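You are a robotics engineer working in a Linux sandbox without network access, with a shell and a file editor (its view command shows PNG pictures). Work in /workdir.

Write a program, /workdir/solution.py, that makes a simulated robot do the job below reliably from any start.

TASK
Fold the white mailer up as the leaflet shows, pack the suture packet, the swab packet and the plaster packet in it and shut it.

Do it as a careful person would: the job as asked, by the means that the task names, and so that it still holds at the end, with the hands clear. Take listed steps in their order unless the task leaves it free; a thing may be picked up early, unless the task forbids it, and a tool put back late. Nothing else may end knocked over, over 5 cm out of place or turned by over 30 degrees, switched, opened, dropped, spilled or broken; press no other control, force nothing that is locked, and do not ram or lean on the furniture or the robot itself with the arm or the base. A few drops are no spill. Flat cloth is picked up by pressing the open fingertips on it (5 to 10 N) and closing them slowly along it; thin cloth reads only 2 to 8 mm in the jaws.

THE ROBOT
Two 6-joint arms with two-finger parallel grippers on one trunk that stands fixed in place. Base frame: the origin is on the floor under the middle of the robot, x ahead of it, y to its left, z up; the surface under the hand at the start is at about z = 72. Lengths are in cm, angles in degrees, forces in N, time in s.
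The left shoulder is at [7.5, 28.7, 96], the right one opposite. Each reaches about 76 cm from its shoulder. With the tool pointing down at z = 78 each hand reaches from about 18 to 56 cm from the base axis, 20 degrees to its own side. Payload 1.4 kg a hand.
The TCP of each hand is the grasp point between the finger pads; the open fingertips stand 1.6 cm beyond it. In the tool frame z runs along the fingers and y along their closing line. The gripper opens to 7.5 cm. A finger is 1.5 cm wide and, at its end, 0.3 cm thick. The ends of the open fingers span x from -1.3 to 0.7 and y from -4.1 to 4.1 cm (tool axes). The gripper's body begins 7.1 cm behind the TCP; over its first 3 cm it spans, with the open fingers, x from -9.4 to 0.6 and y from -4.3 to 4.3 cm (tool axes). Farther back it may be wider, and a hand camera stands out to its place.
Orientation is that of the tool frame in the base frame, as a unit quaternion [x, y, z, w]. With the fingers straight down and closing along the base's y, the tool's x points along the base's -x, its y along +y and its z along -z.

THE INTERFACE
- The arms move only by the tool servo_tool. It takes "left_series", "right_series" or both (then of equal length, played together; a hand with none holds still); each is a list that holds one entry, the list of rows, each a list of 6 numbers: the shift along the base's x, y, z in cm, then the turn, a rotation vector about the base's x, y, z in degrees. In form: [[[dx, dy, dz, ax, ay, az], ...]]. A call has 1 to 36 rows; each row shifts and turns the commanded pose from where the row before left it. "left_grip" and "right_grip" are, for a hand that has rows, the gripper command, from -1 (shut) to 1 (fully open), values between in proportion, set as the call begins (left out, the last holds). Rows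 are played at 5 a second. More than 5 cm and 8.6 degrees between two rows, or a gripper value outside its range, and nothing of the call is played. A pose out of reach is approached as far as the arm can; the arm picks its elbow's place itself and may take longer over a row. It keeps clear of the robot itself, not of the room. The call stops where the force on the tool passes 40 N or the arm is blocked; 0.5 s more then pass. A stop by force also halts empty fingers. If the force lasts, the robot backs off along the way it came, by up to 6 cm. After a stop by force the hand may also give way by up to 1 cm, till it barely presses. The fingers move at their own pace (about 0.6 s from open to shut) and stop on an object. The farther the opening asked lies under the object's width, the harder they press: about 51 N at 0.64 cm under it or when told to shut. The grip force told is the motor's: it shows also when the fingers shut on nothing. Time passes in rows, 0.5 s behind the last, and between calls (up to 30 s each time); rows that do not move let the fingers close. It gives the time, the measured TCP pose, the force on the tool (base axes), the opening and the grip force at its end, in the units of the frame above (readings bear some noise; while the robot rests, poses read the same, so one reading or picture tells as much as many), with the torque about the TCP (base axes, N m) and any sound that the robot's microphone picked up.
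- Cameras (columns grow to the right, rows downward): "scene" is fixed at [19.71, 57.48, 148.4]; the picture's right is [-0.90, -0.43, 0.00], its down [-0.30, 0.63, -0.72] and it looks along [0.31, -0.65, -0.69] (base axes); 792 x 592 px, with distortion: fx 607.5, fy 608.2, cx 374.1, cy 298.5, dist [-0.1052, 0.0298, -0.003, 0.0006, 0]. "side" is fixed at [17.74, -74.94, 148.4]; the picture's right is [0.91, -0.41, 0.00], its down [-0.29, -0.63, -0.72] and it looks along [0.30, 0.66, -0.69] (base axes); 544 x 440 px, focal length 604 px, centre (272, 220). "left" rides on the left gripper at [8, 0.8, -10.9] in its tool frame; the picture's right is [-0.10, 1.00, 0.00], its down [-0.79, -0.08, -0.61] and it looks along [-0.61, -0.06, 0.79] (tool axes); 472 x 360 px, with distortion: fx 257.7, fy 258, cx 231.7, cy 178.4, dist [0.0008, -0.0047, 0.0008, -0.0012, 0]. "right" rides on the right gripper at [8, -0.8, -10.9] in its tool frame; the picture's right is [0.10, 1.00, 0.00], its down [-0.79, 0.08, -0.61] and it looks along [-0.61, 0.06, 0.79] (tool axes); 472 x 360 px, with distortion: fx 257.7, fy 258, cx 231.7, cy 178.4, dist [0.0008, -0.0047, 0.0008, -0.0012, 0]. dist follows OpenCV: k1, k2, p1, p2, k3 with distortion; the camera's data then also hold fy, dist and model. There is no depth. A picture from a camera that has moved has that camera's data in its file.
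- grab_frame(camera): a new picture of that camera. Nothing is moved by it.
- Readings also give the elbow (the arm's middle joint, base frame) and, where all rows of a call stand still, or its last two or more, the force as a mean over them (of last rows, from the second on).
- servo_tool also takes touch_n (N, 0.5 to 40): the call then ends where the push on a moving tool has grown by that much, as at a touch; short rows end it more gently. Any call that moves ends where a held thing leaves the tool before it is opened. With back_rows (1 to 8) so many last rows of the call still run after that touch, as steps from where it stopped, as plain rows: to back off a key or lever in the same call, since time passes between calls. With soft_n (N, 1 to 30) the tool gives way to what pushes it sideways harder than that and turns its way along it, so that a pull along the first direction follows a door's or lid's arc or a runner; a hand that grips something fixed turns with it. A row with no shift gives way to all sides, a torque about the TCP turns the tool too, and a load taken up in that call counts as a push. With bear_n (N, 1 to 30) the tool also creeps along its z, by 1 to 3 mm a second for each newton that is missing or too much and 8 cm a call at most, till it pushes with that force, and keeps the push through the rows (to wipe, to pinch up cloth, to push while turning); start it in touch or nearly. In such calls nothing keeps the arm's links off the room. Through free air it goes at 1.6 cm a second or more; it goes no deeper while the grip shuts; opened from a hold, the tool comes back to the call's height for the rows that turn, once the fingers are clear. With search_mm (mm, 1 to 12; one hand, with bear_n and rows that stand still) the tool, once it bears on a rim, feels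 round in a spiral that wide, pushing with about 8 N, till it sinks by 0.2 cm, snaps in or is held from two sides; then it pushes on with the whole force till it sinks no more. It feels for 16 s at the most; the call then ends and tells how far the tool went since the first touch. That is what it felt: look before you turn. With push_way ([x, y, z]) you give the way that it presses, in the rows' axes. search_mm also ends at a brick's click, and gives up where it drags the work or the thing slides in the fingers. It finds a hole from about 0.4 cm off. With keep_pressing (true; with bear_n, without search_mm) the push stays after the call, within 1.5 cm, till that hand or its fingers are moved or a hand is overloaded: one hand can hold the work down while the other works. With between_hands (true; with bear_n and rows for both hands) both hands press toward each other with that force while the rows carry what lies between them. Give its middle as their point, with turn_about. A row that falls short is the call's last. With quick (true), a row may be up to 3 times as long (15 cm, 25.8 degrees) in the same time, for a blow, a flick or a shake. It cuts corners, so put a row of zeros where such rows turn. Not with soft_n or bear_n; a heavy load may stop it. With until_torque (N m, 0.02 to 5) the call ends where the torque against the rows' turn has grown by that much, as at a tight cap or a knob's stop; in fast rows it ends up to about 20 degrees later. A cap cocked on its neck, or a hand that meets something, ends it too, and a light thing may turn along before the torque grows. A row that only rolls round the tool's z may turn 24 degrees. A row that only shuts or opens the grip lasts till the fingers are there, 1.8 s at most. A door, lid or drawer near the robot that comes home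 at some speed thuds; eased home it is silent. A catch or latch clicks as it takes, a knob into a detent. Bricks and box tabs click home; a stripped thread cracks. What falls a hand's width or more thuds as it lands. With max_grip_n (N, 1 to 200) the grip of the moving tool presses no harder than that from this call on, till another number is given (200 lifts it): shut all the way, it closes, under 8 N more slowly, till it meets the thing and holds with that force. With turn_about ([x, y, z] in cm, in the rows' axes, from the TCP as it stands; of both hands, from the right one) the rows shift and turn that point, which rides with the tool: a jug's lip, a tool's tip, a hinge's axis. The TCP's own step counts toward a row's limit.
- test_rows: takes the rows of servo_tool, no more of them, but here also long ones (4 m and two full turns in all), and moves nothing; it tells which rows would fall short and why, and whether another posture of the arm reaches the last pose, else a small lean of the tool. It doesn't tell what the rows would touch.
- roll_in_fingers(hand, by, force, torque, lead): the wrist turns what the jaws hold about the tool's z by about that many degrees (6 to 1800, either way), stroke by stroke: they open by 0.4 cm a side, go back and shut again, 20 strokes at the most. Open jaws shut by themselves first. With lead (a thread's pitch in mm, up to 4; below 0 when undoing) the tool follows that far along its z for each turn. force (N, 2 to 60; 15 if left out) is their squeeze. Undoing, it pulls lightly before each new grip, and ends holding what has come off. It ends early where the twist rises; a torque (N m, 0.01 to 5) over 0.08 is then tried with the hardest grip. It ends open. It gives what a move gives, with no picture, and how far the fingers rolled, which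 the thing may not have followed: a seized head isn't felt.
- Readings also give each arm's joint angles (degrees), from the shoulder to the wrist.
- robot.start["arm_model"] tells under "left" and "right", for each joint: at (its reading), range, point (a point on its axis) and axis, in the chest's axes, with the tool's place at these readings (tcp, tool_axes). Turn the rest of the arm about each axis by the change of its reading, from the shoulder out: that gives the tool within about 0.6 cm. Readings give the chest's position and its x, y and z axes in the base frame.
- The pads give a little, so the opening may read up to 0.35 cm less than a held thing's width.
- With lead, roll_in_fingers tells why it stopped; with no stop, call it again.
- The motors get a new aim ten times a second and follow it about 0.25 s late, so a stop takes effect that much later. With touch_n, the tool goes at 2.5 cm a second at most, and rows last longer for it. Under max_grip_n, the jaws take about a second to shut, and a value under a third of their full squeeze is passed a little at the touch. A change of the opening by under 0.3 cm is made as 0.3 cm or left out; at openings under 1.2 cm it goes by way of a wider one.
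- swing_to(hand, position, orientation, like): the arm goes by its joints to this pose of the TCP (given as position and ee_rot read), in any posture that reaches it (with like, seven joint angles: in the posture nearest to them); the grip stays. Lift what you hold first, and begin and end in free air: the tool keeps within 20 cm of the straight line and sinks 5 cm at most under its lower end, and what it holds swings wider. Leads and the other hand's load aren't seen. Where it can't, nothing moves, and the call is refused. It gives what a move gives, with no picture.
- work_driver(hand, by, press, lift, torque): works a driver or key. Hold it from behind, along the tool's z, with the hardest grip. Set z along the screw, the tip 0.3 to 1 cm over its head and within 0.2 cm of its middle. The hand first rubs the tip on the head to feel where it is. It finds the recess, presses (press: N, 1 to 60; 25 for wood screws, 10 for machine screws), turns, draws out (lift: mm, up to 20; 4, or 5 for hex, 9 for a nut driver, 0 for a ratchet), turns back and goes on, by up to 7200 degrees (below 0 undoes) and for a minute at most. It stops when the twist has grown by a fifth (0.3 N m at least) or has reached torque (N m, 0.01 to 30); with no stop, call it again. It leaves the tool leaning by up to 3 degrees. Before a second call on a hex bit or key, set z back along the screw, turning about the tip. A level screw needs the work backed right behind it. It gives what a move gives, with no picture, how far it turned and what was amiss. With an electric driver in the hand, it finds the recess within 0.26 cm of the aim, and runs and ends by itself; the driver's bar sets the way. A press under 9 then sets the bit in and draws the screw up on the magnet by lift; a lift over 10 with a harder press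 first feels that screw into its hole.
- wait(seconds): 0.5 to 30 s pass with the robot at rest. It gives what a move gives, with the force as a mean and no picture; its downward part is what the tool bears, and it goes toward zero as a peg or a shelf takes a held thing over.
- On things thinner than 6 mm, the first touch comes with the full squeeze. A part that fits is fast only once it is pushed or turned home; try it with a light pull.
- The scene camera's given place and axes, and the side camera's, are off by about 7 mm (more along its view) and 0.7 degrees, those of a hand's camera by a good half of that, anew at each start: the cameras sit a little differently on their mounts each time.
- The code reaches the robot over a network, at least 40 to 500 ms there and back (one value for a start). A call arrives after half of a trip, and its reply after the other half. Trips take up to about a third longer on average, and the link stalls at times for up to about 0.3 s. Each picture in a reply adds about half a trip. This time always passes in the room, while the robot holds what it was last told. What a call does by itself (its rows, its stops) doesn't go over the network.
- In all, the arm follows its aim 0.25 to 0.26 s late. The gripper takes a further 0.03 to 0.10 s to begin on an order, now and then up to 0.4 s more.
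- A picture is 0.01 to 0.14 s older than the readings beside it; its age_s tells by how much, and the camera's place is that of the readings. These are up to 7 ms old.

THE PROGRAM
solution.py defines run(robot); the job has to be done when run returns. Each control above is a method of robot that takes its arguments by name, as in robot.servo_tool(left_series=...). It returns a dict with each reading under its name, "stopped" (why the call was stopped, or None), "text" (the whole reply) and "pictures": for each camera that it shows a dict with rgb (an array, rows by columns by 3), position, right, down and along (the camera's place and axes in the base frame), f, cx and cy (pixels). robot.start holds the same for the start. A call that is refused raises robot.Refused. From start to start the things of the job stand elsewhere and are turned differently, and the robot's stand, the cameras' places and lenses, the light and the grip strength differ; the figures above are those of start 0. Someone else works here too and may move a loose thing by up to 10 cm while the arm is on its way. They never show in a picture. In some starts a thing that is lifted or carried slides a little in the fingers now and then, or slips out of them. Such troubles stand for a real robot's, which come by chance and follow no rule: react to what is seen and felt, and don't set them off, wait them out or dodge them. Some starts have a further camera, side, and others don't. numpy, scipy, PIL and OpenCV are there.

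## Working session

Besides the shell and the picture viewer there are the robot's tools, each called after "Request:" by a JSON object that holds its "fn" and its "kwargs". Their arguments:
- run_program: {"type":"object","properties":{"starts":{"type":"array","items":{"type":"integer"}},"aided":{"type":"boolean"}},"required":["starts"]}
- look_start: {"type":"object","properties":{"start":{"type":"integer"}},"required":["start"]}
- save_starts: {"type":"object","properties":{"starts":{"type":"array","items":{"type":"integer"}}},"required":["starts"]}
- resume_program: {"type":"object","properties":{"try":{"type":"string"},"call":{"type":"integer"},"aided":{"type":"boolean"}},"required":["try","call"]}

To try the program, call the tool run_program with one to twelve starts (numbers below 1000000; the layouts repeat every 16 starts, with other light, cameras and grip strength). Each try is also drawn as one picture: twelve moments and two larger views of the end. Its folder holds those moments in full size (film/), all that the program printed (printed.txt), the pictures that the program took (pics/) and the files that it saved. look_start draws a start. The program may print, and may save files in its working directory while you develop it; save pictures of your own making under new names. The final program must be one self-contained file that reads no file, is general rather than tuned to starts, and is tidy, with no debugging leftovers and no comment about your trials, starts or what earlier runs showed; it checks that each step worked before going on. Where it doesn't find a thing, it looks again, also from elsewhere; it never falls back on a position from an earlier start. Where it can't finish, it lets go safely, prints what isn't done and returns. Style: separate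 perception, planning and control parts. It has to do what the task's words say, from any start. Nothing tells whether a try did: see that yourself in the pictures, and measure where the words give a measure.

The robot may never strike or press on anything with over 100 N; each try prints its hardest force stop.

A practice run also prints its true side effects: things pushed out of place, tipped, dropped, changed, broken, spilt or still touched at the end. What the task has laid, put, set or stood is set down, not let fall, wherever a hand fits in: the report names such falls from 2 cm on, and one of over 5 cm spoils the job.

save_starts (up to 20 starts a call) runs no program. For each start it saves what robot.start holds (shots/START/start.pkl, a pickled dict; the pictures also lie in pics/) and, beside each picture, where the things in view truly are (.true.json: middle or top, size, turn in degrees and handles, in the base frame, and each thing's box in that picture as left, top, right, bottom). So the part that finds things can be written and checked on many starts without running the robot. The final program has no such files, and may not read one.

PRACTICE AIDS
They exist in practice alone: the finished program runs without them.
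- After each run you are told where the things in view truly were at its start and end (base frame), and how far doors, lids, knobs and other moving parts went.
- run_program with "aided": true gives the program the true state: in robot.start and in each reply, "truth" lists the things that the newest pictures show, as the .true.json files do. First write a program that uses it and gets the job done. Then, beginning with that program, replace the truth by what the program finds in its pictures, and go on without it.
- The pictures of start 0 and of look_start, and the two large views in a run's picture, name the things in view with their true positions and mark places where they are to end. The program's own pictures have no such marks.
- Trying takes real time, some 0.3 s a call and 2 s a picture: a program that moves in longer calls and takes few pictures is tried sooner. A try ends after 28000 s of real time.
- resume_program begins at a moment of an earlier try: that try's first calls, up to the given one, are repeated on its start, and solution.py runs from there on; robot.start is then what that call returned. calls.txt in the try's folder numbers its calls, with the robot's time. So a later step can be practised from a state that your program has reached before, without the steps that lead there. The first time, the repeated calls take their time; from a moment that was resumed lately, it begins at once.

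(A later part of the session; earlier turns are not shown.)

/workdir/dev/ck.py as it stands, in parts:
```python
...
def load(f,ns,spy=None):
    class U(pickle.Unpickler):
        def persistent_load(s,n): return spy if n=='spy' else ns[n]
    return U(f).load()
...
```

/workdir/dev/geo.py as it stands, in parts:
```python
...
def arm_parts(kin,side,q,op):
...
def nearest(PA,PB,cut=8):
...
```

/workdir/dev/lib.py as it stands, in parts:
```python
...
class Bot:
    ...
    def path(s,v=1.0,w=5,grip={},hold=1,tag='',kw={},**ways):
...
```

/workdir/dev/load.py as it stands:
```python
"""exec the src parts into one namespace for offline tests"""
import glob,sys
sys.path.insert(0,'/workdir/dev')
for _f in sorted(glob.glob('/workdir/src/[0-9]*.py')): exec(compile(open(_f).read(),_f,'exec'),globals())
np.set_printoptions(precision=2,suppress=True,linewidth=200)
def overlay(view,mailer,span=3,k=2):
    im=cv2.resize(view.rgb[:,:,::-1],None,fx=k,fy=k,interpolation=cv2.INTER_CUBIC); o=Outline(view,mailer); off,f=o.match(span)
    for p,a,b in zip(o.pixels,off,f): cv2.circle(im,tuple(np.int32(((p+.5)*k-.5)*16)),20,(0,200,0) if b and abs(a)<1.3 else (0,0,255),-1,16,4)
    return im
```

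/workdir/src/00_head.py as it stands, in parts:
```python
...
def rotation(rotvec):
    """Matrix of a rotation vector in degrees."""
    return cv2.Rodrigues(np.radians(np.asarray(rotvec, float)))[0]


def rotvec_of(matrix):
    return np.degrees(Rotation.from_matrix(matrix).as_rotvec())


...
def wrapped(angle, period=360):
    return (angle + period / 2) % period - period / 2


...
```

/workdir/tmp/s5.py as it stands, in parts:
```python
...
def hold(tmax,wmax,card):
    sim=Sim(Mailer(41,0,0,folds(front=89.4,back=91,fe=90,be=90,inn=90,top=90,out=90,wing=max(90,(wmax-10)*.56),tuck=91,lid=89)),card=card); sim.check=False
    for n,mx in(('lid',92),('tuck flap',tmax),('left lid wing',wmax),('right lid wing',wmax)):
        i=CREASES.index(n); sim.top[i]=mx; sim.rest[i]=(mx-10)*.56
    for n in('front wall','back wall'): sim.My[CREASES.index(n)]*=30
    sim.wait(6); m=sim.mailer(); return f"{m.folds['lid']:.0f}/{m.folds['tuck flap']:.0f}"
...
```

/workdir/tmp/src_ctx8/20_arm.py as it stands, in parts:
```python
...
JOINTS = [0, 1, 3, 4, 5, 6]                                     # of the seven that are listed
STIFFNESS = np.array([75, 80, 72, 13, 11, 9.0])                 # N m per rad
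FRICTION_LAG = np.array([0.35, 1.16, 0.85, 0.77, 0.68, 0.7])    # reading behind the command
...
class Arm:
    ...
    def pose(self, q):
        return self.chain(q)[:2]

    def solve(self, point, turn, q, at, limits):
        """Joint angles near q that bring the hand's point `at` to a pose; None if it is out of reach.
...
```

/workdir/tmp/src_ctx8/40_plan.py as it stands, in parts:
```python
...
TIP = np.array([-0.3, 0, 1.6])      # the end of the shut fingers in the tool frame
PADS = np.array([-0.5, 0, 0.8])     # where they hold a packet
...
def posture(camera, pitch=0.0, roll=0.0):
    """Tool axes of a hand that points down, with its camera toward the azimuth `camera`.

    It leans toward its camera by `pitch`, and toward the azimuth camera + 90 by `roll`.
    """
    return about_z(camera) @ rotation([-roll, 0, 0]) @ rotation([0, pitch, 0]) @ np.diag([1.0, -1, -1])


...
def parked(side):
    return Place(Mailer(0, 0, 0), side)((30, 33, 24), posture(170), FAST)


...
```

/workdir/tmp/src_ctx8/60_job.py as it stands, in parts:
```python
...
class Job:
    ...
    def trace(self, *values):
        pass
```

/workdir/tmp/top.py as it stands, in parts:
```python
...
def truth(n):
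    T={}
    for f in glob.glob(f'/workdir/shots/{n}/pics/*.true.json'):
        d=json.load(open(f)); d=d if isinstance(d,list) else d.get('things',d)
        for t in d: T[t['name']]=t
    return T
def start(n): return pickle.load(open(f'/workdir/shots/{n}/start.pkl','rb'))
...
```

```bash
cd /workdir; cat dev/sim.py | cut -c1-220; cat dev/geo.py | cut -c1-200 | head -135; cat tmp/top.py tmp/f1.py tmp/v1.py
```

```text
"""Own MuJoCo stand-in of robot + mailer, for designing moves. Sim(start, mailer) acts as `robot`."""
import mujoco, pickle, copy
from load import *
import geo
from scipy.spatial.transform import Rotation as Rot
ST=pickle.load(open('/workdir/shots/10/start.pkl','rb'))
def f(v): return ' '.join(f'{x:.5f}' for x in np.ravel(v))
def short(n): return n.replace('white mailer ','').replace('right ','R').replace('left ','L').replace(' wall','').replace('wall ','').replace('front ear','fe').replace('back ear','be').replace('lid wing','wing').replace(
def clen(n): return {'front':18.2,'back':18.2,'lid':16.7,'tuck':15.8,'fe':5.5,'be':5.5,'out':10.8,'top':10.3,'in':10.3,'wing':9.5}[short(n).lstrip('LR')]
PACK={'suture':(9.5,4.8),'swab':(7,5.4),'plaster':(8.5,4.2)}
class Sim:
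    class Refused(Exception): pass
    def __init__(s,mailer,q0=None,packets={},mu=1.3,lag=.5,card=.45):
        s.arm={h:Arm(ST,g) for h,g in(('left',1),('right',-1))}; A='';B='';ACT='';EQ=''; s.verts={}
        def mesh(name,v,extra):
            nonlocal A
            A+=f'<mesh name="{name}" vertex="{f(v/100)}"/>'; s.verts[name]=v
            return f'<geom name="{name}" type="mesh" mesh="{name}" {extra}/>'
        for h,a in s.arm.items():
            P=geo.arm_parts(geo.KIN[h],h,a.home,0); on={1:['upper'],2:['fore','elbow'],3:['j4','l4','j5'],4:[],5:['plate','motor','crank','bar','cam']}
            ex=f'contype="2" conaffinity="0" priority="1" mass="0.001" condim="3" friction="{mu}"'
            for i in range(6):
                B+=f'<body name="{h}{i}" gravcomp="1"><inertial pos="{f(a.points[i]/100)}" mass=".05" diaginertia=".001 .001 .001"/><joint name="{h}{i}" pos="{f(a.points[i]/100)}" axis="{f(a.axes[i])}" armature="{STIFFNE
                for k in on.get(i,[]): B+=mesh(f'{h[0]}.{k}',P[k],ex)
                ACT+=f'<position name="{h}{i}" joint="{h}{i}" kp="{STIFFNESS[i]}"/>'
            for sg,n in((1,'fa'),(-1,'fb')):
                B+=f'<body name="{h}{n}" gravcomp="1"><inertial pos="{f(a.tcp/100)}" mass=".03" diaginertia="1e-5 1e-5 1e-5"/><joint name="{h}{n}" type="slide" axis="{f(sg*a.tool[:,1])}" range="0 .0375" armature=".3" dam
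            B+='</body>'*6; ACT+=f'<position name="{h}g" joint="{h}fa" kp="16000" kv="100" forcerange="-100 100"/>'; EQ+=f'<joint joint1="{h}fa" joint2="{h}fb" solref=".004 1" solimp=".99 .999 .001"/>'
        def panel(n):
            p=PANELS[n]; o=p.outline
            x=f'<body name="{short(n)}">'+('<freejoint name="box"/>' if n=='floor' else f'<joint name="{short(n)}" pos="{f([p.crease[0]/100,p.crease[1]/100,.0015])}" axis="{f([*p.axis,0])}" range="-40 172" armature="2e-5
            ex=f'contype="1" conaffinity="3" density="150" friction="{card}" condim="3"'
            if short(n) in('Lin','Rin'): o=o-[0,.08]*np.sign(o)*(np.abs(o)>20)
            if len(o)==4 and 'inner' not in n:
                lo,hi=o.min(0),o.max(0); s.verts[short(n)]=np.array([[*a,z] for a in o for z in(0,.3)])
                x+=f'<geom name="{short(n)}" type="box" pos="{f([*(lo+hi)/200,.0015])}" size="{f([*(hi-lo)/200,.0015])}" {ex}/>'
            else: x+=mesh(short(n),np.array([[*a,z] for a in o for z in(0,.3)]),ex)
            return x+''.join(panel(c) for c in CREASES if PANELS[c].parent==n)+'</body>'
        B+=panel('floor')
        for n,(x,y,yaw) in packets.items():
            L,W=PACK[n]; s.verts[n]=geo.boxv([-L/2,L/2],[-W/2,W/2],[-.8,.8]); B+=f'<body name="{n}" pos="{x/100} {y/100} .728" euler="0 0 {yaw}"><freejoint/><geom name="{n}" type="box" size="{L/200} {W/200} .008" mass=".
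        s.m=m=mujoco.MjModel.from_xml_string(f'<mujoco><option timestep=".002" integrator="implicitfast" cone="elliptic" impratio="20"/><default><geom solref=".004 1" solimp=".97 .999 .0005"/></default><asset>{A}</asset>
        s.d=d=mujoco.MjData(m); adr=lambda n:m.joint(n).qposadr[0]
        s.ja={h:[adr(f'{h}{i}') for i in range(6)] for h in s.arm}; s.ca=np.array([adr(short(n)) for n in CREASES]); s.cj=np.array([m.joint(short(n)).id for n in CREASES]); s.ba=adr('box')
        s.My=np.array([clen(n)*.007 for n in CREASES]); s.rest=np.array([mailer.folds[n] for n in CREASES],float); s.top=s.rest/.56+10; s.locked=set()
        d.qpos[s.ca]=np.radians(s.rest); d.qpos[s.ba:s.ba+7]=[*mailer.origin/100,cosd(mailer.yaw/2),0,0,sind(mailer.yaw/2)]
        s.q={};s.cmd={};s.g={};s.gt={}
        for h,g in(('left',1),('right',-1)):
            w=parked(g); a=s.arm[h]; s.q[h]=a.solve(w.point,w.turn,np.array(ST[h+'_joint angles'])[JOINTS],TIP,a.limits); s.cmd[h]=a.pose(s.q[h]); s.g[h]=s.gt[h]=7.5
            d.qpos[s.ja[h]]=np.radians(s.q[h]-a.home); d.qpos[adr(h+'fa')]=d.qpos[adr(h+'fb')]=.0375
        for side in(1,-1):
            if mailer.folds[part(side,'wall top')]==90: s.locked.add(side)
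        s.n=0; s.film=[]; s.touch={}; s.guard=[]; s.tick(); s.start=dict(ST,**s.reply())
    def mailer(s):
        p=s.d.qpos[s.ba:s.ba+7]; R=Rot.from_quat(p[[4,5,6,3]]).as_matrix(); s.tilt=np.degrees(np.arccos(min(1,R[2,2])))
        return Mailer(p[0]*100,p[1]*100,np.degrees(np.arctan2(R[1,0],R[0,0])),dict(zip(CREASES,np.degrees(s.d.qpos[s.ca]))))
    def tick(s):
        m,d=s.m,s.d; th=np.degrees(d.qpos[s.ca]); s.top=np.maximum(s.top,np.abs(th)); rg=.44*s.top+5.6; s.rest=np.clip(s.rest,th-rg,th+rg)
        k=s.My*np.interp(s.top,(12,28),(s.unbroken,1))/np.radians(rg); rest=s.rest.copy(); m.dof_frictionloss[m.jnt_dofadr[s.cj]]=s.My*.12
        for side in(1,-1):
            i=[CREASES.index(part(side,n)) for n in('outer wall','wall top','inner wall')]
            if side not in s.locked and abs(th[i[0]]-90)<7 and abs(th[i].sum()-270)<6: s.locked.add(side); s.sound='click'
            if side in s.locked: k[i]=3; rest[i]=90
        m.jnt_stiffness[s.cj]=k; m.qpos_spring[s.ca]=np.radians(rest)
        for h,a in s.arm.items():
            i=m.actuator(h+'0').id; d.ctrl[i:i+6]=np.radians(s.q[h]-a.home); s.g[h]+=np.clip(s.gt[h]-s.g[h],-.2,.2); d.ctrl[i+6]=s.g[h]/200-(.003 if s.g[h]<.01 else 0)
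        mujoco.mj_step(m,d,10)
    def note(s):
        m,d=s.m,s.d; F=np.zeros(6); tot={}
        for i,c in enumerate(d.contact):
            a,b=sorted(m.geom(g).name for g in c.geom); 
            if '.' in b: a,b=b,a
            if '.' in a or s.all and 'table' not in(a,b):
                mujoco.mj_contactForce(m,d,i,F); tot[a+'>'+b]=tot.get(a+'>'+b,0)+np.linalg.norm(F[:3])
        for k,v in tot.items():
            if v>.05: s.touch[k]=max(s.touch.get(k,0),v)
        s.film.append((s.n,d.qpos.copy()))
        if s.watch and len(s.film)%s.every==0:
            M=s.mailer(); t=' '.join(f'{k}:{v:.1f}' for k,v in tot.items() if v>.05 and k[0] in s.who)
            if t: print('    ',s.n,f'{M.x:.1f} {M.yaw:.1f} T{s.tilt:.0f}',' '.join(f'{short(n)}={v:.0f}' for n,v in M.folds.items() if short(n) in s.watch),t)
    unbroken=3; watch=(); every=2; who='l'
    all=False; check=True; avoid=()
    def reply(s,**more):
        r=dict(stopped=None,t=s.d.time,pictures={},**more)
        if getattr(s,'sound',None): r['heard']=s.sound; s.sound=None
        for h,a in s.arm.items():
            q=np.degrees(s.d.qpos[s.ja[h]])+a.home; p,R=a.pose(q)
            r.update({h+'_position':p,h+'_ee_rot':Rot.from_matrix(R).as_quat(),h+'_joint angles':np.insert(q,2,0),h+'_opening':round(s.d.joint(h+'fa').qpos[0]*200,2),h+'_wrist_force':np.zeros(3),h+'_grasp_force':max(0,-s
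        return r
    def servo_tool(s,max_grip_n=None,**a):
        s.n+=1; s.touch={}; s.guard=[]; H=[h for h in s.arm if h+'_series' in a]; n=len(a[H[0]+'_series'][0]); worst=[(9,),(9,),(9,)]; more={}
        for h in H:
            if h+'_grip' in a: s.gt[h]=(a[h+'_grip']+1)*3.75
            if max_grip_n: s.m.actuator(h+'g').forcerange=np.array([-2,2])*min(max_grip_n,51)
        for i in range(n):
            q0=dict(s.q); q1=dict(s.q)
            for h in H:
                r=np.array(a[h+'_series'][0][i]); s.cmd[h]=s.cmd[h][0]+r[:3],rotation(r[3:])@s.cmd[h][1]
                q=s.arm[h].solve(*s.cmd[h],s.q[h],np.zeros(3),s.arm[h].limits+[[-2],[2]])
                if q is None: more['out of reach']=1
                else: q1[h]=q
            for t in np.arange(1,11)/10: s.q={h:q0[h]+t*(q1[h]-q0[h]) for h in q0}; s.tick()
            s.note()
            if s.check and (i%3==0 or i==n-1):
                A={h:geo.arm_parts(geo.KIN[h],h,s.q[h],s.g[h]) for h in s.q}
                worst[0]=min(worst[0],geo.nearest(A['left'],A['right'],3),key=lambda x:x[0])
                for h in H: worst[1]=min(worst[1],geo.nearest({k:v for k,v in A[h].items() if k!='upper'},{'beam':geo.BEAM},3),key=lambda x:x[0])
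                if s.avoid:
                    B={n:s.verts[n]@s.d.xmat[s.m.geom(n).bodyid[0]].reshape(3,3).T+s.d.xpos[s.m.geom(n).bodyid[0]]*100 for n in s.avoid}
                    for h in H: worst[2]=min(worst[2],geo.nearest({k:v for k,v in A[h].items() if k!='upper'},B,3),key=lambda x:x[0])
        s.guard=[f'GUARD {w[0]:.1f} {w[1]} {w[2]}' for w in worst if w[0]<2.5]
        for _ in range(25): s.tick()
        s.note(); return s.reply(**more)
    def wait(s,seconds):
        s.n+=1; s.touch={}; s.guard=[]
        for _ in range(int(seconds*50)): s.tick()
        s.note(); return s.reply()
    def picture(s,qpos,eye,at=(0,0,6),f=620,W=400,H=310):
        m=s.m; d=mujoco.MjData(m); d.qpos[:]=qpos; mujoco.mj_kinematics(m,d); parts=[]; c=np.r_[qpos[s.ba:s.ba+2]*100,72]
        for n,v in s.verts.items():
            if n[2:] in('upper','elbow','fore'): continue
            b=m.geom(n).bodyid[0]; col=(200,140,110) if n[:2]=='l.' else (110,180,110) if n[:2]=='r.' else (170,220,255) if n[1:] in('fe','be','wing') else (255,230,200) if n[1:] in('in','top') else (60,60,230) if n in P
            parts.append((v@d.xmat[b].reshape(3,3).T+d.xpos[b]*100,col))
        return geo.draw(geo.vcam(c+eye,c+at,f,W,H),parts)
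    def strip(s,first=0,last=10**9,k=8,eye=(-42,8,34),cols=4,**kw):
        fr=[x for x in s.film if first<=x[0]<=last]; ims=[]
        for i in np.linspace(0,len(fr)-1,k).astype(int):
            im=s.picture(fr[i][1],np.array(eye),**kw); cv2.putText(im,str(fr[i][0]),(4,16),0,.5,(0,0,255),1); ims.append(im)
        cv2.imwrite('/workdir/tmp/m.png',np.vstack([np.hstack(ims[i:i+cols]) for i in range(0,k,cols)]))
def folds(**k): return {n:k.get(short(n),k.get(short(n).lstrip('LR').replace('in','inn') if short(n)[1:]=='in' else short(n).lstrip('LR'),0.)) for n in CREASES}
def make(mailer,verbose=True,noise=0,seed=0,lag=.5,**kw):
    "a Job on a fresh sim, located by the truth"
    import load
    load.SAG[:]=0; load.FLEX[:]=0; load.BACKLASH[:]=0
    sim=Sim(mailer,lag=1,**kw); job=Job(sim); rng=np.random.default_rng(seed); last={}
    def locate(*a,**k):
        m=sim.mailer(); e=rng.normal(size=3)*noise*[.5,.5,2]; job.mailer=Mailer(m.x+e[0],m.y+e[1],m.yaw+e[2],{n:v+rng.normal()*noise*8 for n,v in m.folds.items()})
    for hand in job.crew.hands.values(): hand.arm.errors[12:15]=rng.normal(size=3)*noise; hand.arm.errors[3:6]=rng.normal(size=3)*noise
    job.locate=locate; locate(); take=job.crew.take
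    def logged(r):
        m=sim.mailer(); ch={n:v for n,v in m.folds.items() if abs(v-last.get(n,mailer.folds[n]))>2}; last.update(ch)
        if verbose and (ch or sim.touch or sim.guard): print(f"{sim.n} t{r['t']:.0f} box {m.x:.1f} {m.y:.1f} {m.yaw:.1f}{' TILT%.0f'%sim.tilt if sim.tilt>2 else ''} |",' '.join(f'{short(n)}={v:.0f}' for n,v in ch.items()
        return take(r)
    job.crew.take=logged
    return sim,job

def step(sim,job,label,fn,ok=()):
    "runs fn; prints the state after it, and the hand contacts (max force), those of other parts than fingers marked"
    T={}; G={}; take=job.crew.take; m0=sim.mailer(); top=dict(m0.folds); tilt=[0]; n0=sim.n+1; S=[]
    def logged(r):
        for k,v in sim.touch.items():
            a,b=k.split('>'); k=(a[0] if a[2:4] in('fa','fb') else '!'+a if '.' in a else a)+'>'+b
            if v>T.get(k,(0,))[0]: T[k]=(v,sim.n)
        for g in sim.guard: _,d,*w=g.split(); w='-'.join(w); G[w]=min(G.get(w,(9,)),(float(d),sim.n))
        m=sim.mailer(); tilt[0]=max(tilt[0],sim.tilt); S.extend([r['heard']] if r.get('heard') else []); return take(r)
    job.crew.take=logged; f0=len(sim.film); job.locate()
    try: fn()
    except Trouble as e: print('  TROUBLE',e)
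    job.crew.take=take; m=sim.mailer(); Q=np.degrees([q[sim.ca] for _,q in sim.film[f0:]]).reshape(-1,len(CREASES))
    ch=[f'{short(n)}={m.folds[n]:.0f}({lo:.0f}..{hi:.0f})' for n,lo,hi in zip(CREASES,Q.min(0),Q.max(0)) if hi-lo>6] if len(Q) else []
    print(f"{label} [{n0}-{sim.n}] t{sim.d.time:.0f} box {m.x:.1f} {m.y:.1f} {m.yaw:.0f}{' T%d'%tilt[0] if tilt[0]>2 else ''}",*ch,'|',*[f'{k}:{v:.0f}@{n}' for k,(v,n) in T.items() if k not in ok and v>.3],*[f'G:{k}={d}@
from kin import *
import cv2
from scipy.spatial import ConvexHull
def boxv(x,y,z): return np.array([[a,b,c] for a in x for b in y for c in z],float)
def cyl(a,b,r,n=12):
    a=np.array(a,float);b=np.array(b,float);d=unit(b-a);u=unit(np.cross(d,[.3,.5,.8]));v=np.cross(d,u)
    ring=np.array([r*(u*np.cos(t)+v*np.sin(t)) for t in np.arange(n)*2*np.pi/n]); return np.vstack([a+ring,b+ring])
def finger(sg,op):
    lev=[(1.6,-.85,.25,.24),(0,-2.2,.3,.6),(-2.7,-4.5,.45,1.5),(-5.2,-9.2,.6,2.35),(-7.1,-9.4,.6,2.35)]
    out=[]
    for a,b in zip(lev[:-1],lev[1:]):
        out.append(np.vstack([boxv(l[1:3],[sg*op/2,sg*(op/2+l[3])],[l[0]]) for l in (a,b)]))
    return out
def hand_parts(side,op):
    cy=.8 if side=='left' else -.8
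    P={}
    for sg,n in((1,'fa'),(-1,'fb')):
        for i,v in enumerate(finger(sg,op)): P[f'{n}{i}']=v
    P['plate']=boxv([-9.4,.6],[-4.3,4.3],[-7.1,-8.6])
    P['motor']=cyl([-4.4,0,-8.6],[-4.4,0,-19.2],2.9)
    P['crank']=boxv([-9.2,-7],[-1.8,1.8],[-8.6,-12.3])
    P['bar']=boxv([-2,8.5],[cy-.6,cy+.6],[-11.5,-12.7])
    a=np.array([-.61,0,.79]);d=np.array([-.79,0,-.61])
    P['cam']=np.array([[8,cy,-10.9]+a*i+d*j+np.array([0,k,0]) for i in(0,-2.4) for j in(-1.3,1.3) for k in(-1.3,1.3)])
    return P
def arm_parts(kin,side,q,op):
    p,R,P,A=kin.chain(q); out={k:v@R.T+p for k,v in hand_parts(side,op).items()}
    y=A[3]; zt=np.cross(A[4],y); zt*=np.sign(zt@R[:,2]); x=np.cross(y,zt); x*=np.sign(x@(P[4]-P[3]))
    j5=P[3]+7.4*zt
    out['j5']=cyl(j5+x*3.2,j5+x*9.2,2.9)
    out['l4']=np.array([P[3]+x*i+y*j+zt*k for i,k in((0,-2),(7.5,1),(7.5,5),(0,2.5)) for j in(-3,3)])
    out['j4']=cyl(P[3]-3.3*y,P[3]+3.3*y,3.0)
    f=unit(P[3]-P[2]); n=np.cross(f,y); n*=np.sign(n[2]+1e-6) 
    ff=unit(24.5*f-6*n); nn=unit(6*f+24.5*n)
    out['fore']=cyl(P[2]+6*nn,P[3],3.0); out['elbow']=np.vstack([cyl(P[2]-4.5*y,P[2]+4.5*y,3.5),cyl(P[2]+6*nn+2*ff-4.5*y,P[2]+6*nn+2*ff+4.5*y,3)])
    out['upper']=cyl(P[1],P[2],3.0)
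    return out
BEAM=boxv([-7,16],[-43,43],[79.5,87])
def draw(pic,parts,im=None,wire=False,M=None,c=None):
    "parts: list of (verts,colour)"
    im=pic['rgb'][:,:,::-1].copy() if im is None else im
    c0=np.array(pic['position']) if c is None else c
    if wire:
        for v,col in parts:
            if ((v-c0)@np.array(pic['along'])).min()<1: continue
            cv2.polylines(im,[cv2.convexHull(np.int32(project(pic,v,M,c)*16))],True,col,1,16,4)
        return im
    H,W=im.shape[:2]; Z=np.zeros((H,W),np.float32); pic=dict(pic,dist=np.zeros(5))
    for v,col in parts:
        d=(v-c0)@np.array(pic['along'])
        if d.min()<1: continue
        px=project(pic,v); h=ConvexHull(v,qhull_options='QJ')
        for t,eq in zip(h.simplices,h.equations):
            if eq[:3]@c0+eq[3]<0: continue
            a=px[t]; x0,y0=np.maximum(np.floor(a.min(0)).astype(int),0); x1,y1=np.minimum(np.ceil(a.max(0)).astype(int)+1,[W,H])
            A=np.c_[a,np.ones(3)]
            if x1<=x0 or y1<=y0 or abs(np.linalg.det(A))<.5: continue
            m=np.zeros((y1-y0,x1-x0),np.uint8); cv2.fillConvexPoly(m,np.int32((a-[x0,y0])*16),1,8,4)
            k=np.linalg.solve(A,1/d[t]); z=np.clip(k[0]*np.arange(x0,x1)[None]+k[1]*np.arange(y0,y1)[:,None]+k[2],(1/d[t]).min(),(1/d[t]).max())
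            m=(m>0)&(z>Z[y0:y1,x0:x1]); Z[y0:y1,x0:x1][m]=z[m]
            im[y0:y1,x0:x1][m]=np.array(col)*(.62+.38*eq[:3]@unit([-.35,.45,.82]))
    return im
def vcam(pos,at,f=700,W=520,H=400):
    a=unit(np.array(at,float)-pos); r=unit(np.cross(a,[0,0,1])); return dict(position=np.array(pos,float),along=a,right=r,down=np.cross(a,r),f=f,cx=W/2,cy=H/2,rgb=np.full((H,W,3),90,np.uint8))
from scipy.optimize import nnls
def dist(a,b):
    c=a.mean(0); W=1e3
    A=np.zeros((5,len(a)+len(b))); A[:3,:len(a)]=(a-c).T; A[:3,len(a):]=-(b-c).T; A[3,:len(a)]=W; A[4,len(a):]=W
    x,_=nnls(A,np.array([0,0,0,W,W]),maxiter=500); return np.linalg.norm(A[:3]@x)
def nearest(PA,PB,cut=8):
    best=(cut,None,None)
    sa={k:(v.mean(0),np.linalg.norm(v-v.mean(0),axis=1).max()) for k,v in PA.items()}
    sb={k:(v.mean(0),np.linalg.norm(v-v.mean(0),axis=1).max()) for k,v in PB.items()}
    pairs=sorted((np.linalg.norm(sa[i][0]-sb[j][0])-sa[i][1]-sb[j][1],i,j) for i in PA for j in PB)
    for lb,i,j in pairs:
        if lb>=best[0]: break
        d=dist(PA[i],PB[j])
        if d<best[0]: best=(d,i,j)
    return best
# ---- mailer: flat polygons (u,v), parent, hinge point, hinge axis
def rect(u0,u1,v0,v1): return [(u0,v0),(u1,v0),(u1,v1),(u0,v1)]
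PAN={'base':(None,None,None,rect(-5.4,5.4,-9.32,9.32)),
 'front':('base',(-5.4,0),(0,1),rect(-11.7,-5.4,-9.1,9.1)),
 'back':('base',(5.4,0),(0,-1),rect(5.4,11.72,-9.1,9.1)),
 'lid':('back',(11.72,0),(0,-1),rect(11.72,22.2,-8.35,8.35)),
 'tuck':('lid',(22.2,0),(0,-1),[(22.2,-7.9),(25.9,-7.85),(27.3,-7.25),(27.9,-5.85),(27.9,5.85),(27.3,7.25),(25.9,7.85),(22.2,7.9)])}
for S_,g in(('L',1),('R',-1)):
    m=lambda pts:[(u,g*v) for u,v in pts]
    PAN[S_+'fe']=('front',(0,g*9.0),(g,0),m([(-5.85,9),(-5.85,13.7),(-6.2,14.1),(-9.95,14.1),(-11.38,11.65),(-11.45,9)]))
    PAN[S_+'be']=('back',(0,g*9.0),(g,0),m([(5.85,9),(5.85,13.7),(6.2,14.1),(9.95,14.1),(11.33,11.65),(11.4,9)]))
    PAN[S_+'out']=('base',(0,g*9.32),(g,0),m(rect(-5.52,5.52,9.32,15.64)))
    PAN[S_+'top']=(S_+'out',(0,g*15.64),(g,0),m(rect(-5.15,5.15,15.64,16.3)))
    PAN[S_+'in']=(S_+'top',(0,g*16.3),(g,0),m([(-5.15,16.3),(5.15,16.3),(4.85,22.5),(-4.85,22.5)]))
    PAN[S_+'wing']=('lid',(0,g*8.25),(g,0),m([(11.9,8.25),(12.6,10.3),(14.2,12.25),(16.4,13.73),(19.6,13.73),(21.45,8.25)]))
def frames(ang):
    F={}
    for n,(par,pt,ax,poly) in PAN.items():
        if par is None: F[n]=(np.eye(3),np.zeros(3)); continue
        R=rod(np.array([*ax,0.]),np.radians(ang.get(n,ang.get(n[1:],0) if n[0] in 'LR' else 0))); c=np.array([*pt,.15]); Rp,tp=F[par]
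        F[n]=(Rp@R,Rp@(c-R@c)+tp)
    return F
def panels(ang,frame=(np.zeros(3),0)):
    F=frames(ang); out={}
    for n,(_,_,_,poly) in PAN.items():
        v=np.array([[u,w,z] for u,w in poly for z in(0,.3)]); out[n]=(v@F[n][0].T+F[n][1])@Rz(frame[1]).T+frame[0]
    return out
import pickle
_st=pickle.load(open('/workdir/shots/10/start.pkl','rb')); KIN={h:Kin(_st,h) for h in('left','right')}
def solve(h,tip,R,q0=None):
    best=None
    for q in ([q0] if q0 is not None else [])+[[25,20,100,30,90,0],[0,20,110,10,40,-60],[40,20,110,10,130,60]]:
        r=KIN[h].ik(np.asarray(tip)-1.6*R[:,2],R,q)
        if best is None or r[1]<best[1]: best=r
        if r[1]<.02: break
    return best
def check(frame,ang,hands,view=None,quiet=False):
    "hands: {side:(tip in box frame,R in box frame,opening)}"
    B=panels(ang,frame); A={}; txt=''
    for h,(t,R,op) in hands.items():
        q,e=solve(h,frame[0]+Rz(frame[1])@np.array(t,float),Rz(frame[1])@R); A[h]=arm_parts(KIN[h],h,q,op)
        body={k:v for k,v in A[h].items() if k!='upper'}
        bm=nearest(body,{'b':BEAM}); low=min((v[:,2].min()-72,k) for k,v in body.items() if k[:2] not in('fa','fb'))
        hit=[(n,nearest(body,{n:v},1.0)) for n,v in B.items()]
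        txt+=f"{h[0]}: q={np.round(q).astype(int)} {'IKFAIL%.1f'%e if e>.05 else ''} beam {bm[0]:.1f}{bm[1] or ''} low {low[0]:.1f}{low[1]} "+' '.join(f"{n}:{d[1]}={d[0]:.1f}" for n,d in hit if d[1])+
    if len(A)==2: d=nearest(A['left'],A['right']); txt+=f"arms {d[0]:.1f} {d[1]} {d[2]}"
    if not quiet: print(txt)
    if view is not None:
        cols={'left':(200,140,110),'right':(110,180,110)}
        parts=[(v,(250,250,250) if n[1:] not in('fe','be','wing') else (170,220,255)) for n,v in B.items()]+[(v,cols[h]) for h in A for k,v in A[h].items() if k not in('upper','elbow')]
        return draw(vcam(frame[0]+view,frame[0]+[0,0,8]),parts)
import sys,pickle,json,glob; sys.path.insert(0,'/workdir/dev')
from load import *
X0,X1,Y0,Y1=10,90,-62,62
def topview(view,k=3.3,z=72):
    xs=X1-np.arange(int((X1-X0)*k))/k; ys=Y1-np.arange(int((Y1-Y0)*k))/k
    P=np.dstack([*np.meshgrid(xs,ys,indexing='ij'),np.full((len(xs),len(ys)),z)]); px=view.project(P).astype(np.float32)
    return cv2.remap(view.rgb[:,:,::-1],px[...,0],px[...,1],cv2.INTER_LINEAR)
def pix(p,k=3.3): p=np.atleast_2d(p); return np.int32(np.c_[(Y1-p[:,1])*k,(X1-p[:,0])*k])
def truth(n):
    T={}
    for f in glob.glob(f'/workdir/shots/{n}/pics/*.true.json'):
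        d=json.load(open(f)); d=d if isinstance(d,list) else d.get('things',d)
        for t in d: T[t['name']]=t
    return T
def start(n): return pickle.load(open(f'/workdir/shots/{n}/start.pkl','rb'))
def draw_blank(im,m,col,k=3.3):
    for n,(R,t) in m.panel_frames().items():
        o=PANELS[n].outline; cv2.polylines(im,[pix(np.c_[o,0*o[:,0]]@R.T+t,k)],True,col,1)
if __name__=='__main__':
    ims=[]
    for n in range(16):
        st=start(n); im=topview(View(st['pictures']['scene'])); T=truth(n); m=T['white mailer']
        draw_blank(im,Mailer(*m['centre'][:2],m['yaw']+90),(0,0,255)); draw_blank(im,Mailer(36,0,0),(0,160,0))
        for k,t in T.items():
            if 'packet' in k: cv2.polylines(im,[pix(np.array([[1,1,0],[1,-1,0],[-1,-1,0],[-1,1,0]])*np.array(t['size'])/2@about_z(t['yaw']).T+t['centre'])],True,(255,0,0),2)
        cv2.putText(im,str(n),(3,18),0,.7,(0,0,255),2); ims.append(im)
    cv2.imwrite('/workdir/tmp/m.png',np.vstack([np.hstack(ims[i:i+4]) for i in range(0,16,4)]))
from top import *
import time
ims=[]
for n in map(int,sys.argv[1:]) if sys.argv[1:] else range(16):
    st=start(n); T=truth(n); m=T['white mailer']; M=Mailer(*m['centre'][:2],wrapped(m['yaw']+90)); L=[]; vs=[]; fits=[]
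    for cam in('scene','side'):
        if cam not in st['pictures']: continue
        v=View(st['pictures'][cam]); t=time.time(); f=find_blank(v); t=time.time()-t; b=f.mailer; vs.append(v); fits.append(f)
        L.append(f"{cam[:2]} {b.x-M.x:+.1f} {b.y-M.y:+.1f} {wrapped(b.yaw-M.yaw):+.1f} s{f.support.sum():.0f}/{f.expected.sum():.0f} e{table_edge(v,b):.1f}")
        for p in PACKETS:
            q,e=find_packet(v,p); tr=T.get(p.name)
            L.append('-' if q is None else f"({np.hypot(q.x-tr['centre'][0],q.y-tr['centre'][1]):.1f} {wrapped(q.yaw-tr['yaw'],180):.0f} {e:.2f})")
    print(n,*L)
    b=max(fits,key=lambda f:f.support.sum()).mailer; bare=bare_table(vs,b); im=from_above(vs[0],vs[0].rgb)[0][...,::-1].copy(); im[bare]=im[bare]*[.7,1,.7]
    ims.append(cv2.resize(im[:19:-1,::-1],None,fx=1.5,fy=1.5))
print('t',t)
cv2.imwrite('/workdir/tmp/m.png',np.vstack([np.hstack(ims[i:i+4]) for i in range(0,len(ims),4)]))
import sys; sys.path.insert(0,'/workdir/dev')
from vw import *
def sheet(items,cols,w=330):
    ims=[]
    for lab,im in items:
        im=cv2.resize(im,(w,int(w*360/472)),interpolation=cv2.INTER_AREA); cv2.putText(im,str(lab),(3,14),0,.5,(0,0,255),1); ims.append(im)
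    while len(ims)%cols: ims.append(ims[0]*0)
    cv2.imwrite('/workdir/tmp/m.png',np.vstack([np.hstack(ims[i:i+cols]) for i in range(0,len(ims),cols)]))
if __name__=='__main__':
    vs=[v for v in views('035_start3') if v[0]>35][:20]
    sheet([(f'{v[0]} {v[1]}',v[2].rgb[:,:,::-1]) for v in vs],5)
```

```bash
cd /workdir/tmp; python3 top.py; python3 - <<'E'
from top import *
for n in range(16):
    T=truth(n); st=start(n); m=T['white mailer']
    print(n,f"box {m['centre'][0]:.0f},{m['centre'][1]:.0f},{wrapped(m['yaw']+90):.0f}",' '.join(f"{k[:3]}({t['centre'][0]:.0f},{t['centre'][1]:.0f},{t['yaw']:.0f})" for k,t in sorted(T.items()) if 'mailer' not in k), 'side' in st['pictures'], np.round(st['pictures']['scene']['position']))
E
```

```text
0 box 44,-10,-6 pla(55,-39,-78) sut(37,22,-168) swa(52,20,-168) True [ 20.  57. 148.]
1 box 39,-19,7 pla(53,-45,-49) sut(34,51,-90) sut(60,20,-78) swa(59,3,59) True [ 21.  51. 159.]
2 box 34,12,12 pla(37,-29,-15) sut(40,44,6) swa(52,39,-119) True [ 75. -45. 160.]
3 box 35,6,-2 dom(48,55,-90) han(34,54,-90) pla(43,-40,-45) sut(34,46,-90) sut(38,37,17) swa(59,28,-123) True [ 32.  65. 167.]
4 box 51,-14,-176 pla(37,-46,-140) sut(48,28,141) swa(57,14,-147) True [ 21. -73. 159.]
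5 box 41,8,23 pla(53,-21,-138) sut(38,42,-28) swa(54,37,-62) True [ 13. 111. 157.]
6 box 45,-14,-63 han(39,44,-90) pla(38,-48,135) sut(39,51,-90) sut(40,11,24) swa(54,22,-125) True [-10. -71. 138.]
7 box 38,-6,-20 pla(54,-43,-11) sut(29,41,-90) sut(31,24,155) swa(50,28,53) True [ -8. -67. 140.]
8 box 42,-15,16 pla(40,-47,67) sut(34,25,-100) swa(53,10,-84) True [ -8. -72. 139.]
9 box 39,10,-5 pla(43,-31,-121) sut(41,48,-169) swa(64,26,40) True [ -3. 113. 153.]
10 box 39,-7,1 pla(63,-27,-47) sut(35,27,143) swa(56,17,-37) True [ 11. -66. 134.]
11 box 44,-12,2 pla(57,-42,8) sut(49,24,33) swa(56,11,153) True [ 24.  59. 136.]
12 box 49,-18,106 pla(46,-42,-144) sut(40,18,-80) swa(55,22,41) True [ 12. -73. 142.]
13 box 36,-4,-19 pla(48,-36,153) sut(47,28,91) swa(32,24,-169) True [ 75.  39. 156.]
14 box 36,1,125 pla(33,-44,-75) sut(54,24,65) swa(41,32,-175) True [ 28.  72. 139.]
15 box 34,7,0 pla(36,-24,148) sut(26,37,-93) swa(53,36,165) True [ -6.  77. 137.]
```

View /workdir/tmp/m.png

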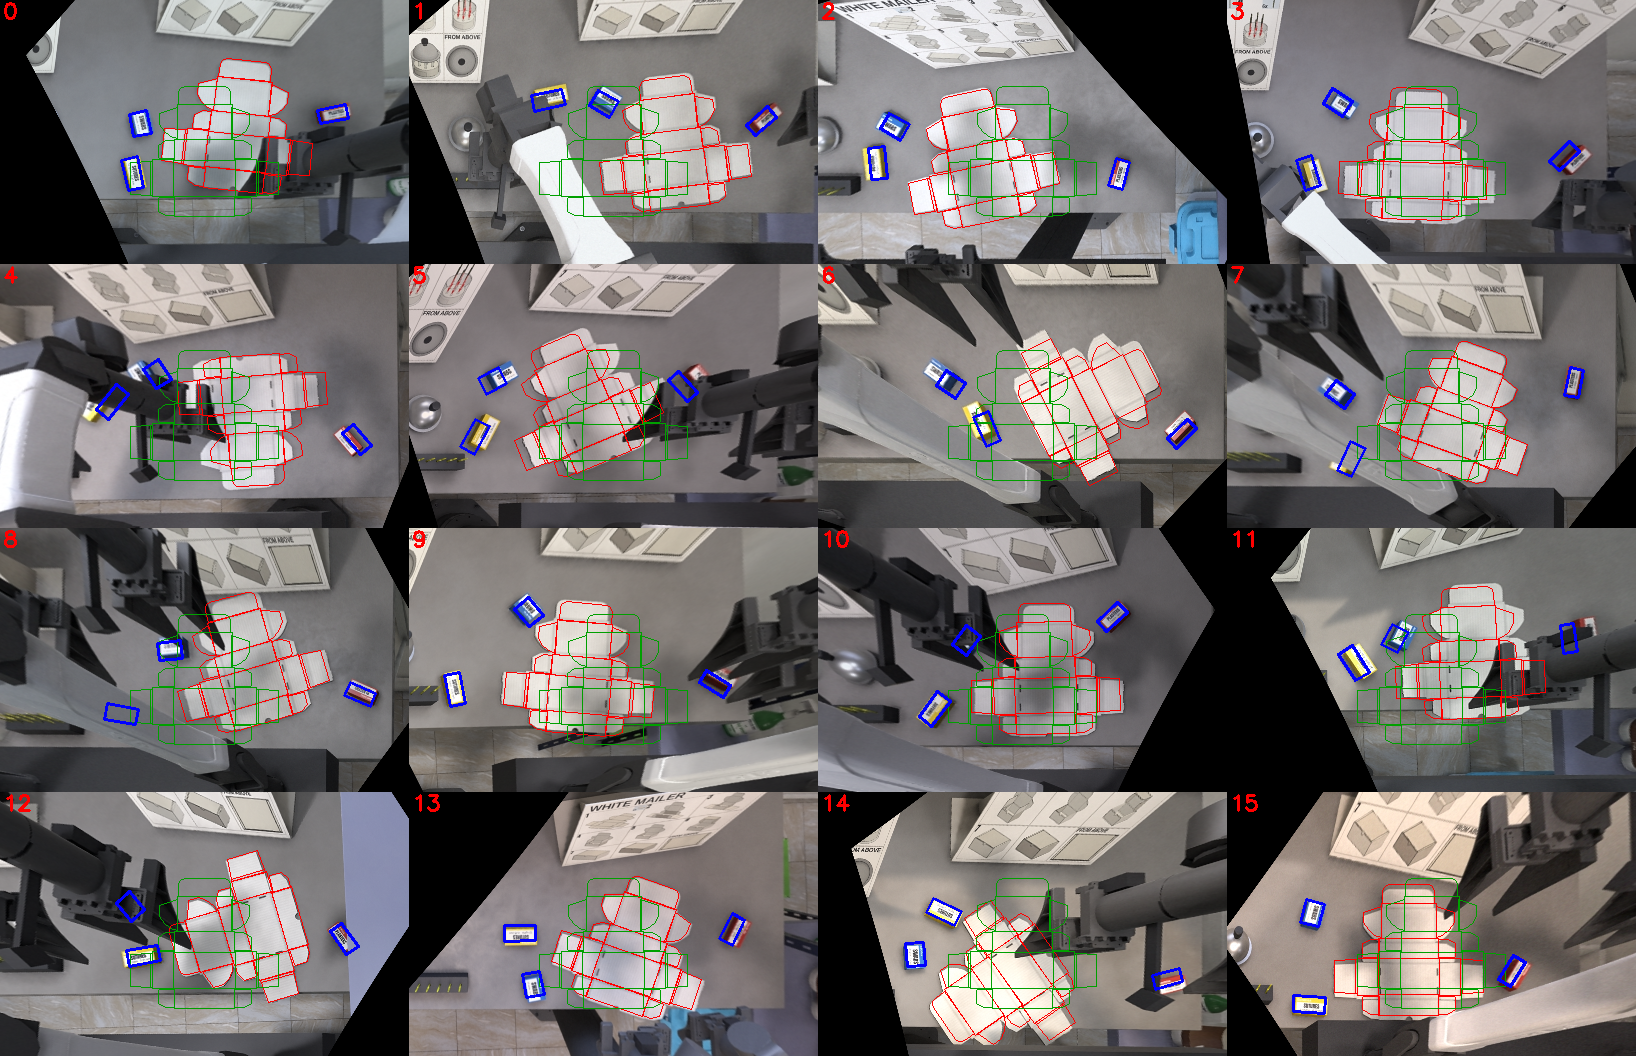

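```bash
cd /workdir; cp -r src tmp/src_ctx9; cat > dev/kinbot.py <<'E'
"""Kinematic stand-in: no physics, checks reach and guard distances, records the hands' hulls."""
import pickle
from load import *
import load,geo
class KinBot:
    class Refused(Exception): pass
    def __init__(s,n=10,check=True):
        s.st=pickle.load(open(f'/workdir/shots/{n}/start.pkl','rb')); s.arm={h:Arm(s.st,g) for h,g in(('left',1),('right',-1))}
        s.q={h:np.array(s.st[h+'_joint angles'])[JOINTS] for h in s.arm}; s.cmd={h:a.pose(s.q[h]) for h,a in s.arm.items()}; s.g=dict(left=7.5,right=7.5); s.hold=dict(left=0,right=0)
        s.t=0; s.n=0; s.check=check; s.trace=[]; s.guard={}; s.label=''; s.start=dict(s.st,**s.reply())
    def reply(s,**more):
        r=dict(stopped=None,t=s.t,**more)
        for h,a in s.arm.items():
            p,R=a.pose(s.q[h]); r.update({h+'_position':p,h+'_ee_rot':Rotation.from_matrix(R).as_quat(),h+'_joint angles':np.insert(s.q[h],2,0),h+'_opening':max(s.g[h],s.hold[h]),h+'_wrist_force':np.zeros(3),h+'_grasp_force':10})
        return r
    def servo_tool(s,max_grip_n=None,**a):
        s.n+=1; H=[h for h in s.arm if h+'_series' in a]; n=len(a[H[0]+'_series'][0]); more={}; s.t+=n/5+.8
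        for h in H:
            if h+'_grip' in a: s.g[h]=(a[h+'_grip']+1)*3.75
        for i in range(n):
            for h in H:
                r=np.array(a[h+'_series'][0][i]); s.cmd[h]=s.cmd[h][0]+r[:3],rotation(r[3:])@s.cmd[h][1]
                q=s.arm[h].solve(*s.cmd[h],s.q[h],np.zeros(3),s.arm[h].limits+[[-2],[2]])
                if q is None: more['out of reach']=1
                else: s.q[h]=q
            s.trace.append((s.n,s.label,dict(s.q),{h:max(s.g[h],s.hold[h]) for h in s.g}))
            if s.check and (i%3==0 or i==n-1):
                A={h:geo.arm_parts(geo.KIN[h],h,s.q[h],s.g[h]) for h in s.q}
                for w in [geo.nearest(A['left'],A['right'],3)]+[geo.nearest({h[0]+k:v for k,v in A[h].items() if k!='upper'},{'beam':geo.BEAM},3) for h in H]:
                    if w[1]: k=(s.label,w[1],w[2]); s.guard[k]=min(s.guard.get(k,9),round(w[0],1))
        return s.reply(**more)
    def wait(s,seconds): s.t+=seconds; return s.reply()
def ideal():
    for k in('SAG','FLEX','BACKLASH'): getattr(load,k)[:]=0
    load.FRICTION_LAG[:]=1e-6; load.STIFFNESS[:]=1e9
def low_shapes(bot,z=2.6):
    "xy hulls of the parts of the hands under z"
    out=[]
    for n,label,q,g in bot.trace:
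        for h in q:
            p,R=bot.arm[h].pose(q[h])
            if p[2]>72+14: continue
            for k,v in geo.arm_parts(geo.KIN[h],h,q[h],g[h]).items():
                d=v[:,2]-72-z
                if d.min()<0:
                    a,b=v[d<0],v[d>=0]; pts=[a]
                    if len(b): t=((72+z-a[:,2])[:,None]/(b[None,:,2]-a[:,None,2]))[...,None]; pts.append((a[:,None]+t*(b[None]-a[:,None])).reshape(-1,3))
                    out.append((label,np.vstack(pts)))
    return out
E
cat > tmp/r1.py <<'E'
import sys; sys.path.insert(0,'/workdir/dev')
from kinbot import *
ideal(); bot=KinBot(check=False); a=bot.arm['left']
w=parked(1); q0=a.solve(w.point,w.turn,bot.q['left'],TIP,a.limits)
# max radial reach of the pads at z=1.2 for leans toward the robot
for name,f in(('pitch',lambda l:posture(180,l)),('roll',lambda l:posture(90,0,l))):
  for lean in(0,8,13,25,35,45,55):
    r=None
    for x in np.arange(40,85,.5):
        q=a.solve(np.array([x,28.7,73.2]),f(lean),q0,PADS,a.limits)
        if q is None or np.linalg.norm(rotvec_of(a.pose(q)[1]@f(lean).T))>1: break
        r=x-7.5,q
    print(name,lean,r)
E
python3 tmp/r1.py
```

```text
pitch 0 (np.float64(48.5), array([ 1.39, 87.07, 15.05, 77.13, 90.01,  1.39]))
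pitch 8 (np.float64(52.0), array([ 1.37, 86.74, 15.15, 69.34, 90.2 ,  1.34]))
pitch 13 (np.float64(54.0), array([ 1.36, 87.51, 13.73, 65.43, 90.31,  1.31]))
pitch 25 (np.float64(59.0), array([ 1.32, 85.44, 20.04, 49.5 , 90.56,  1.19]))
pitch 35 (np.float64(63.5), array([ 1.29, 89.79, 15.11, 39.26, 90.74,  1.04]))
pitch 45 (np.float64(67.0), array([ 1.27, 92.91, 13.71, 27.99, 90.9 ,  0.89]))
pitch 55 (np.float64(70.0), array([ 1.26, 96.06, 13.73, 15.02, 91.03,  0.71]))
roll 0 (np.float64(52.0), array([  5.56,  87.77,  13.73,  78.16,  90.01, -84.5 ]))
roll 8 (np.float64(55.5), array([  5.45,  88.07,  13.73,  69.83,  90.75, -84.68]))
roll 13 (np.float64(57.5), array([  5.4 ,  88.47,  13.76,  64.72,  91.22, -84.76]))
roll 25 (np.float64(62.5), array([  5.25,  90.4 ,  13.73,  50.67,  92.19, -85.3 ]))
roll 35 (np.float64(66.0), array([  5.18,  89.45,  20.5 ,  35.14,  92.97, -85.77]))
roll 45 (np.float64(69.0), array([  5.12,  91.01,  23.68,  20.42,  93.62, -86.39]))
roll 55 None
```

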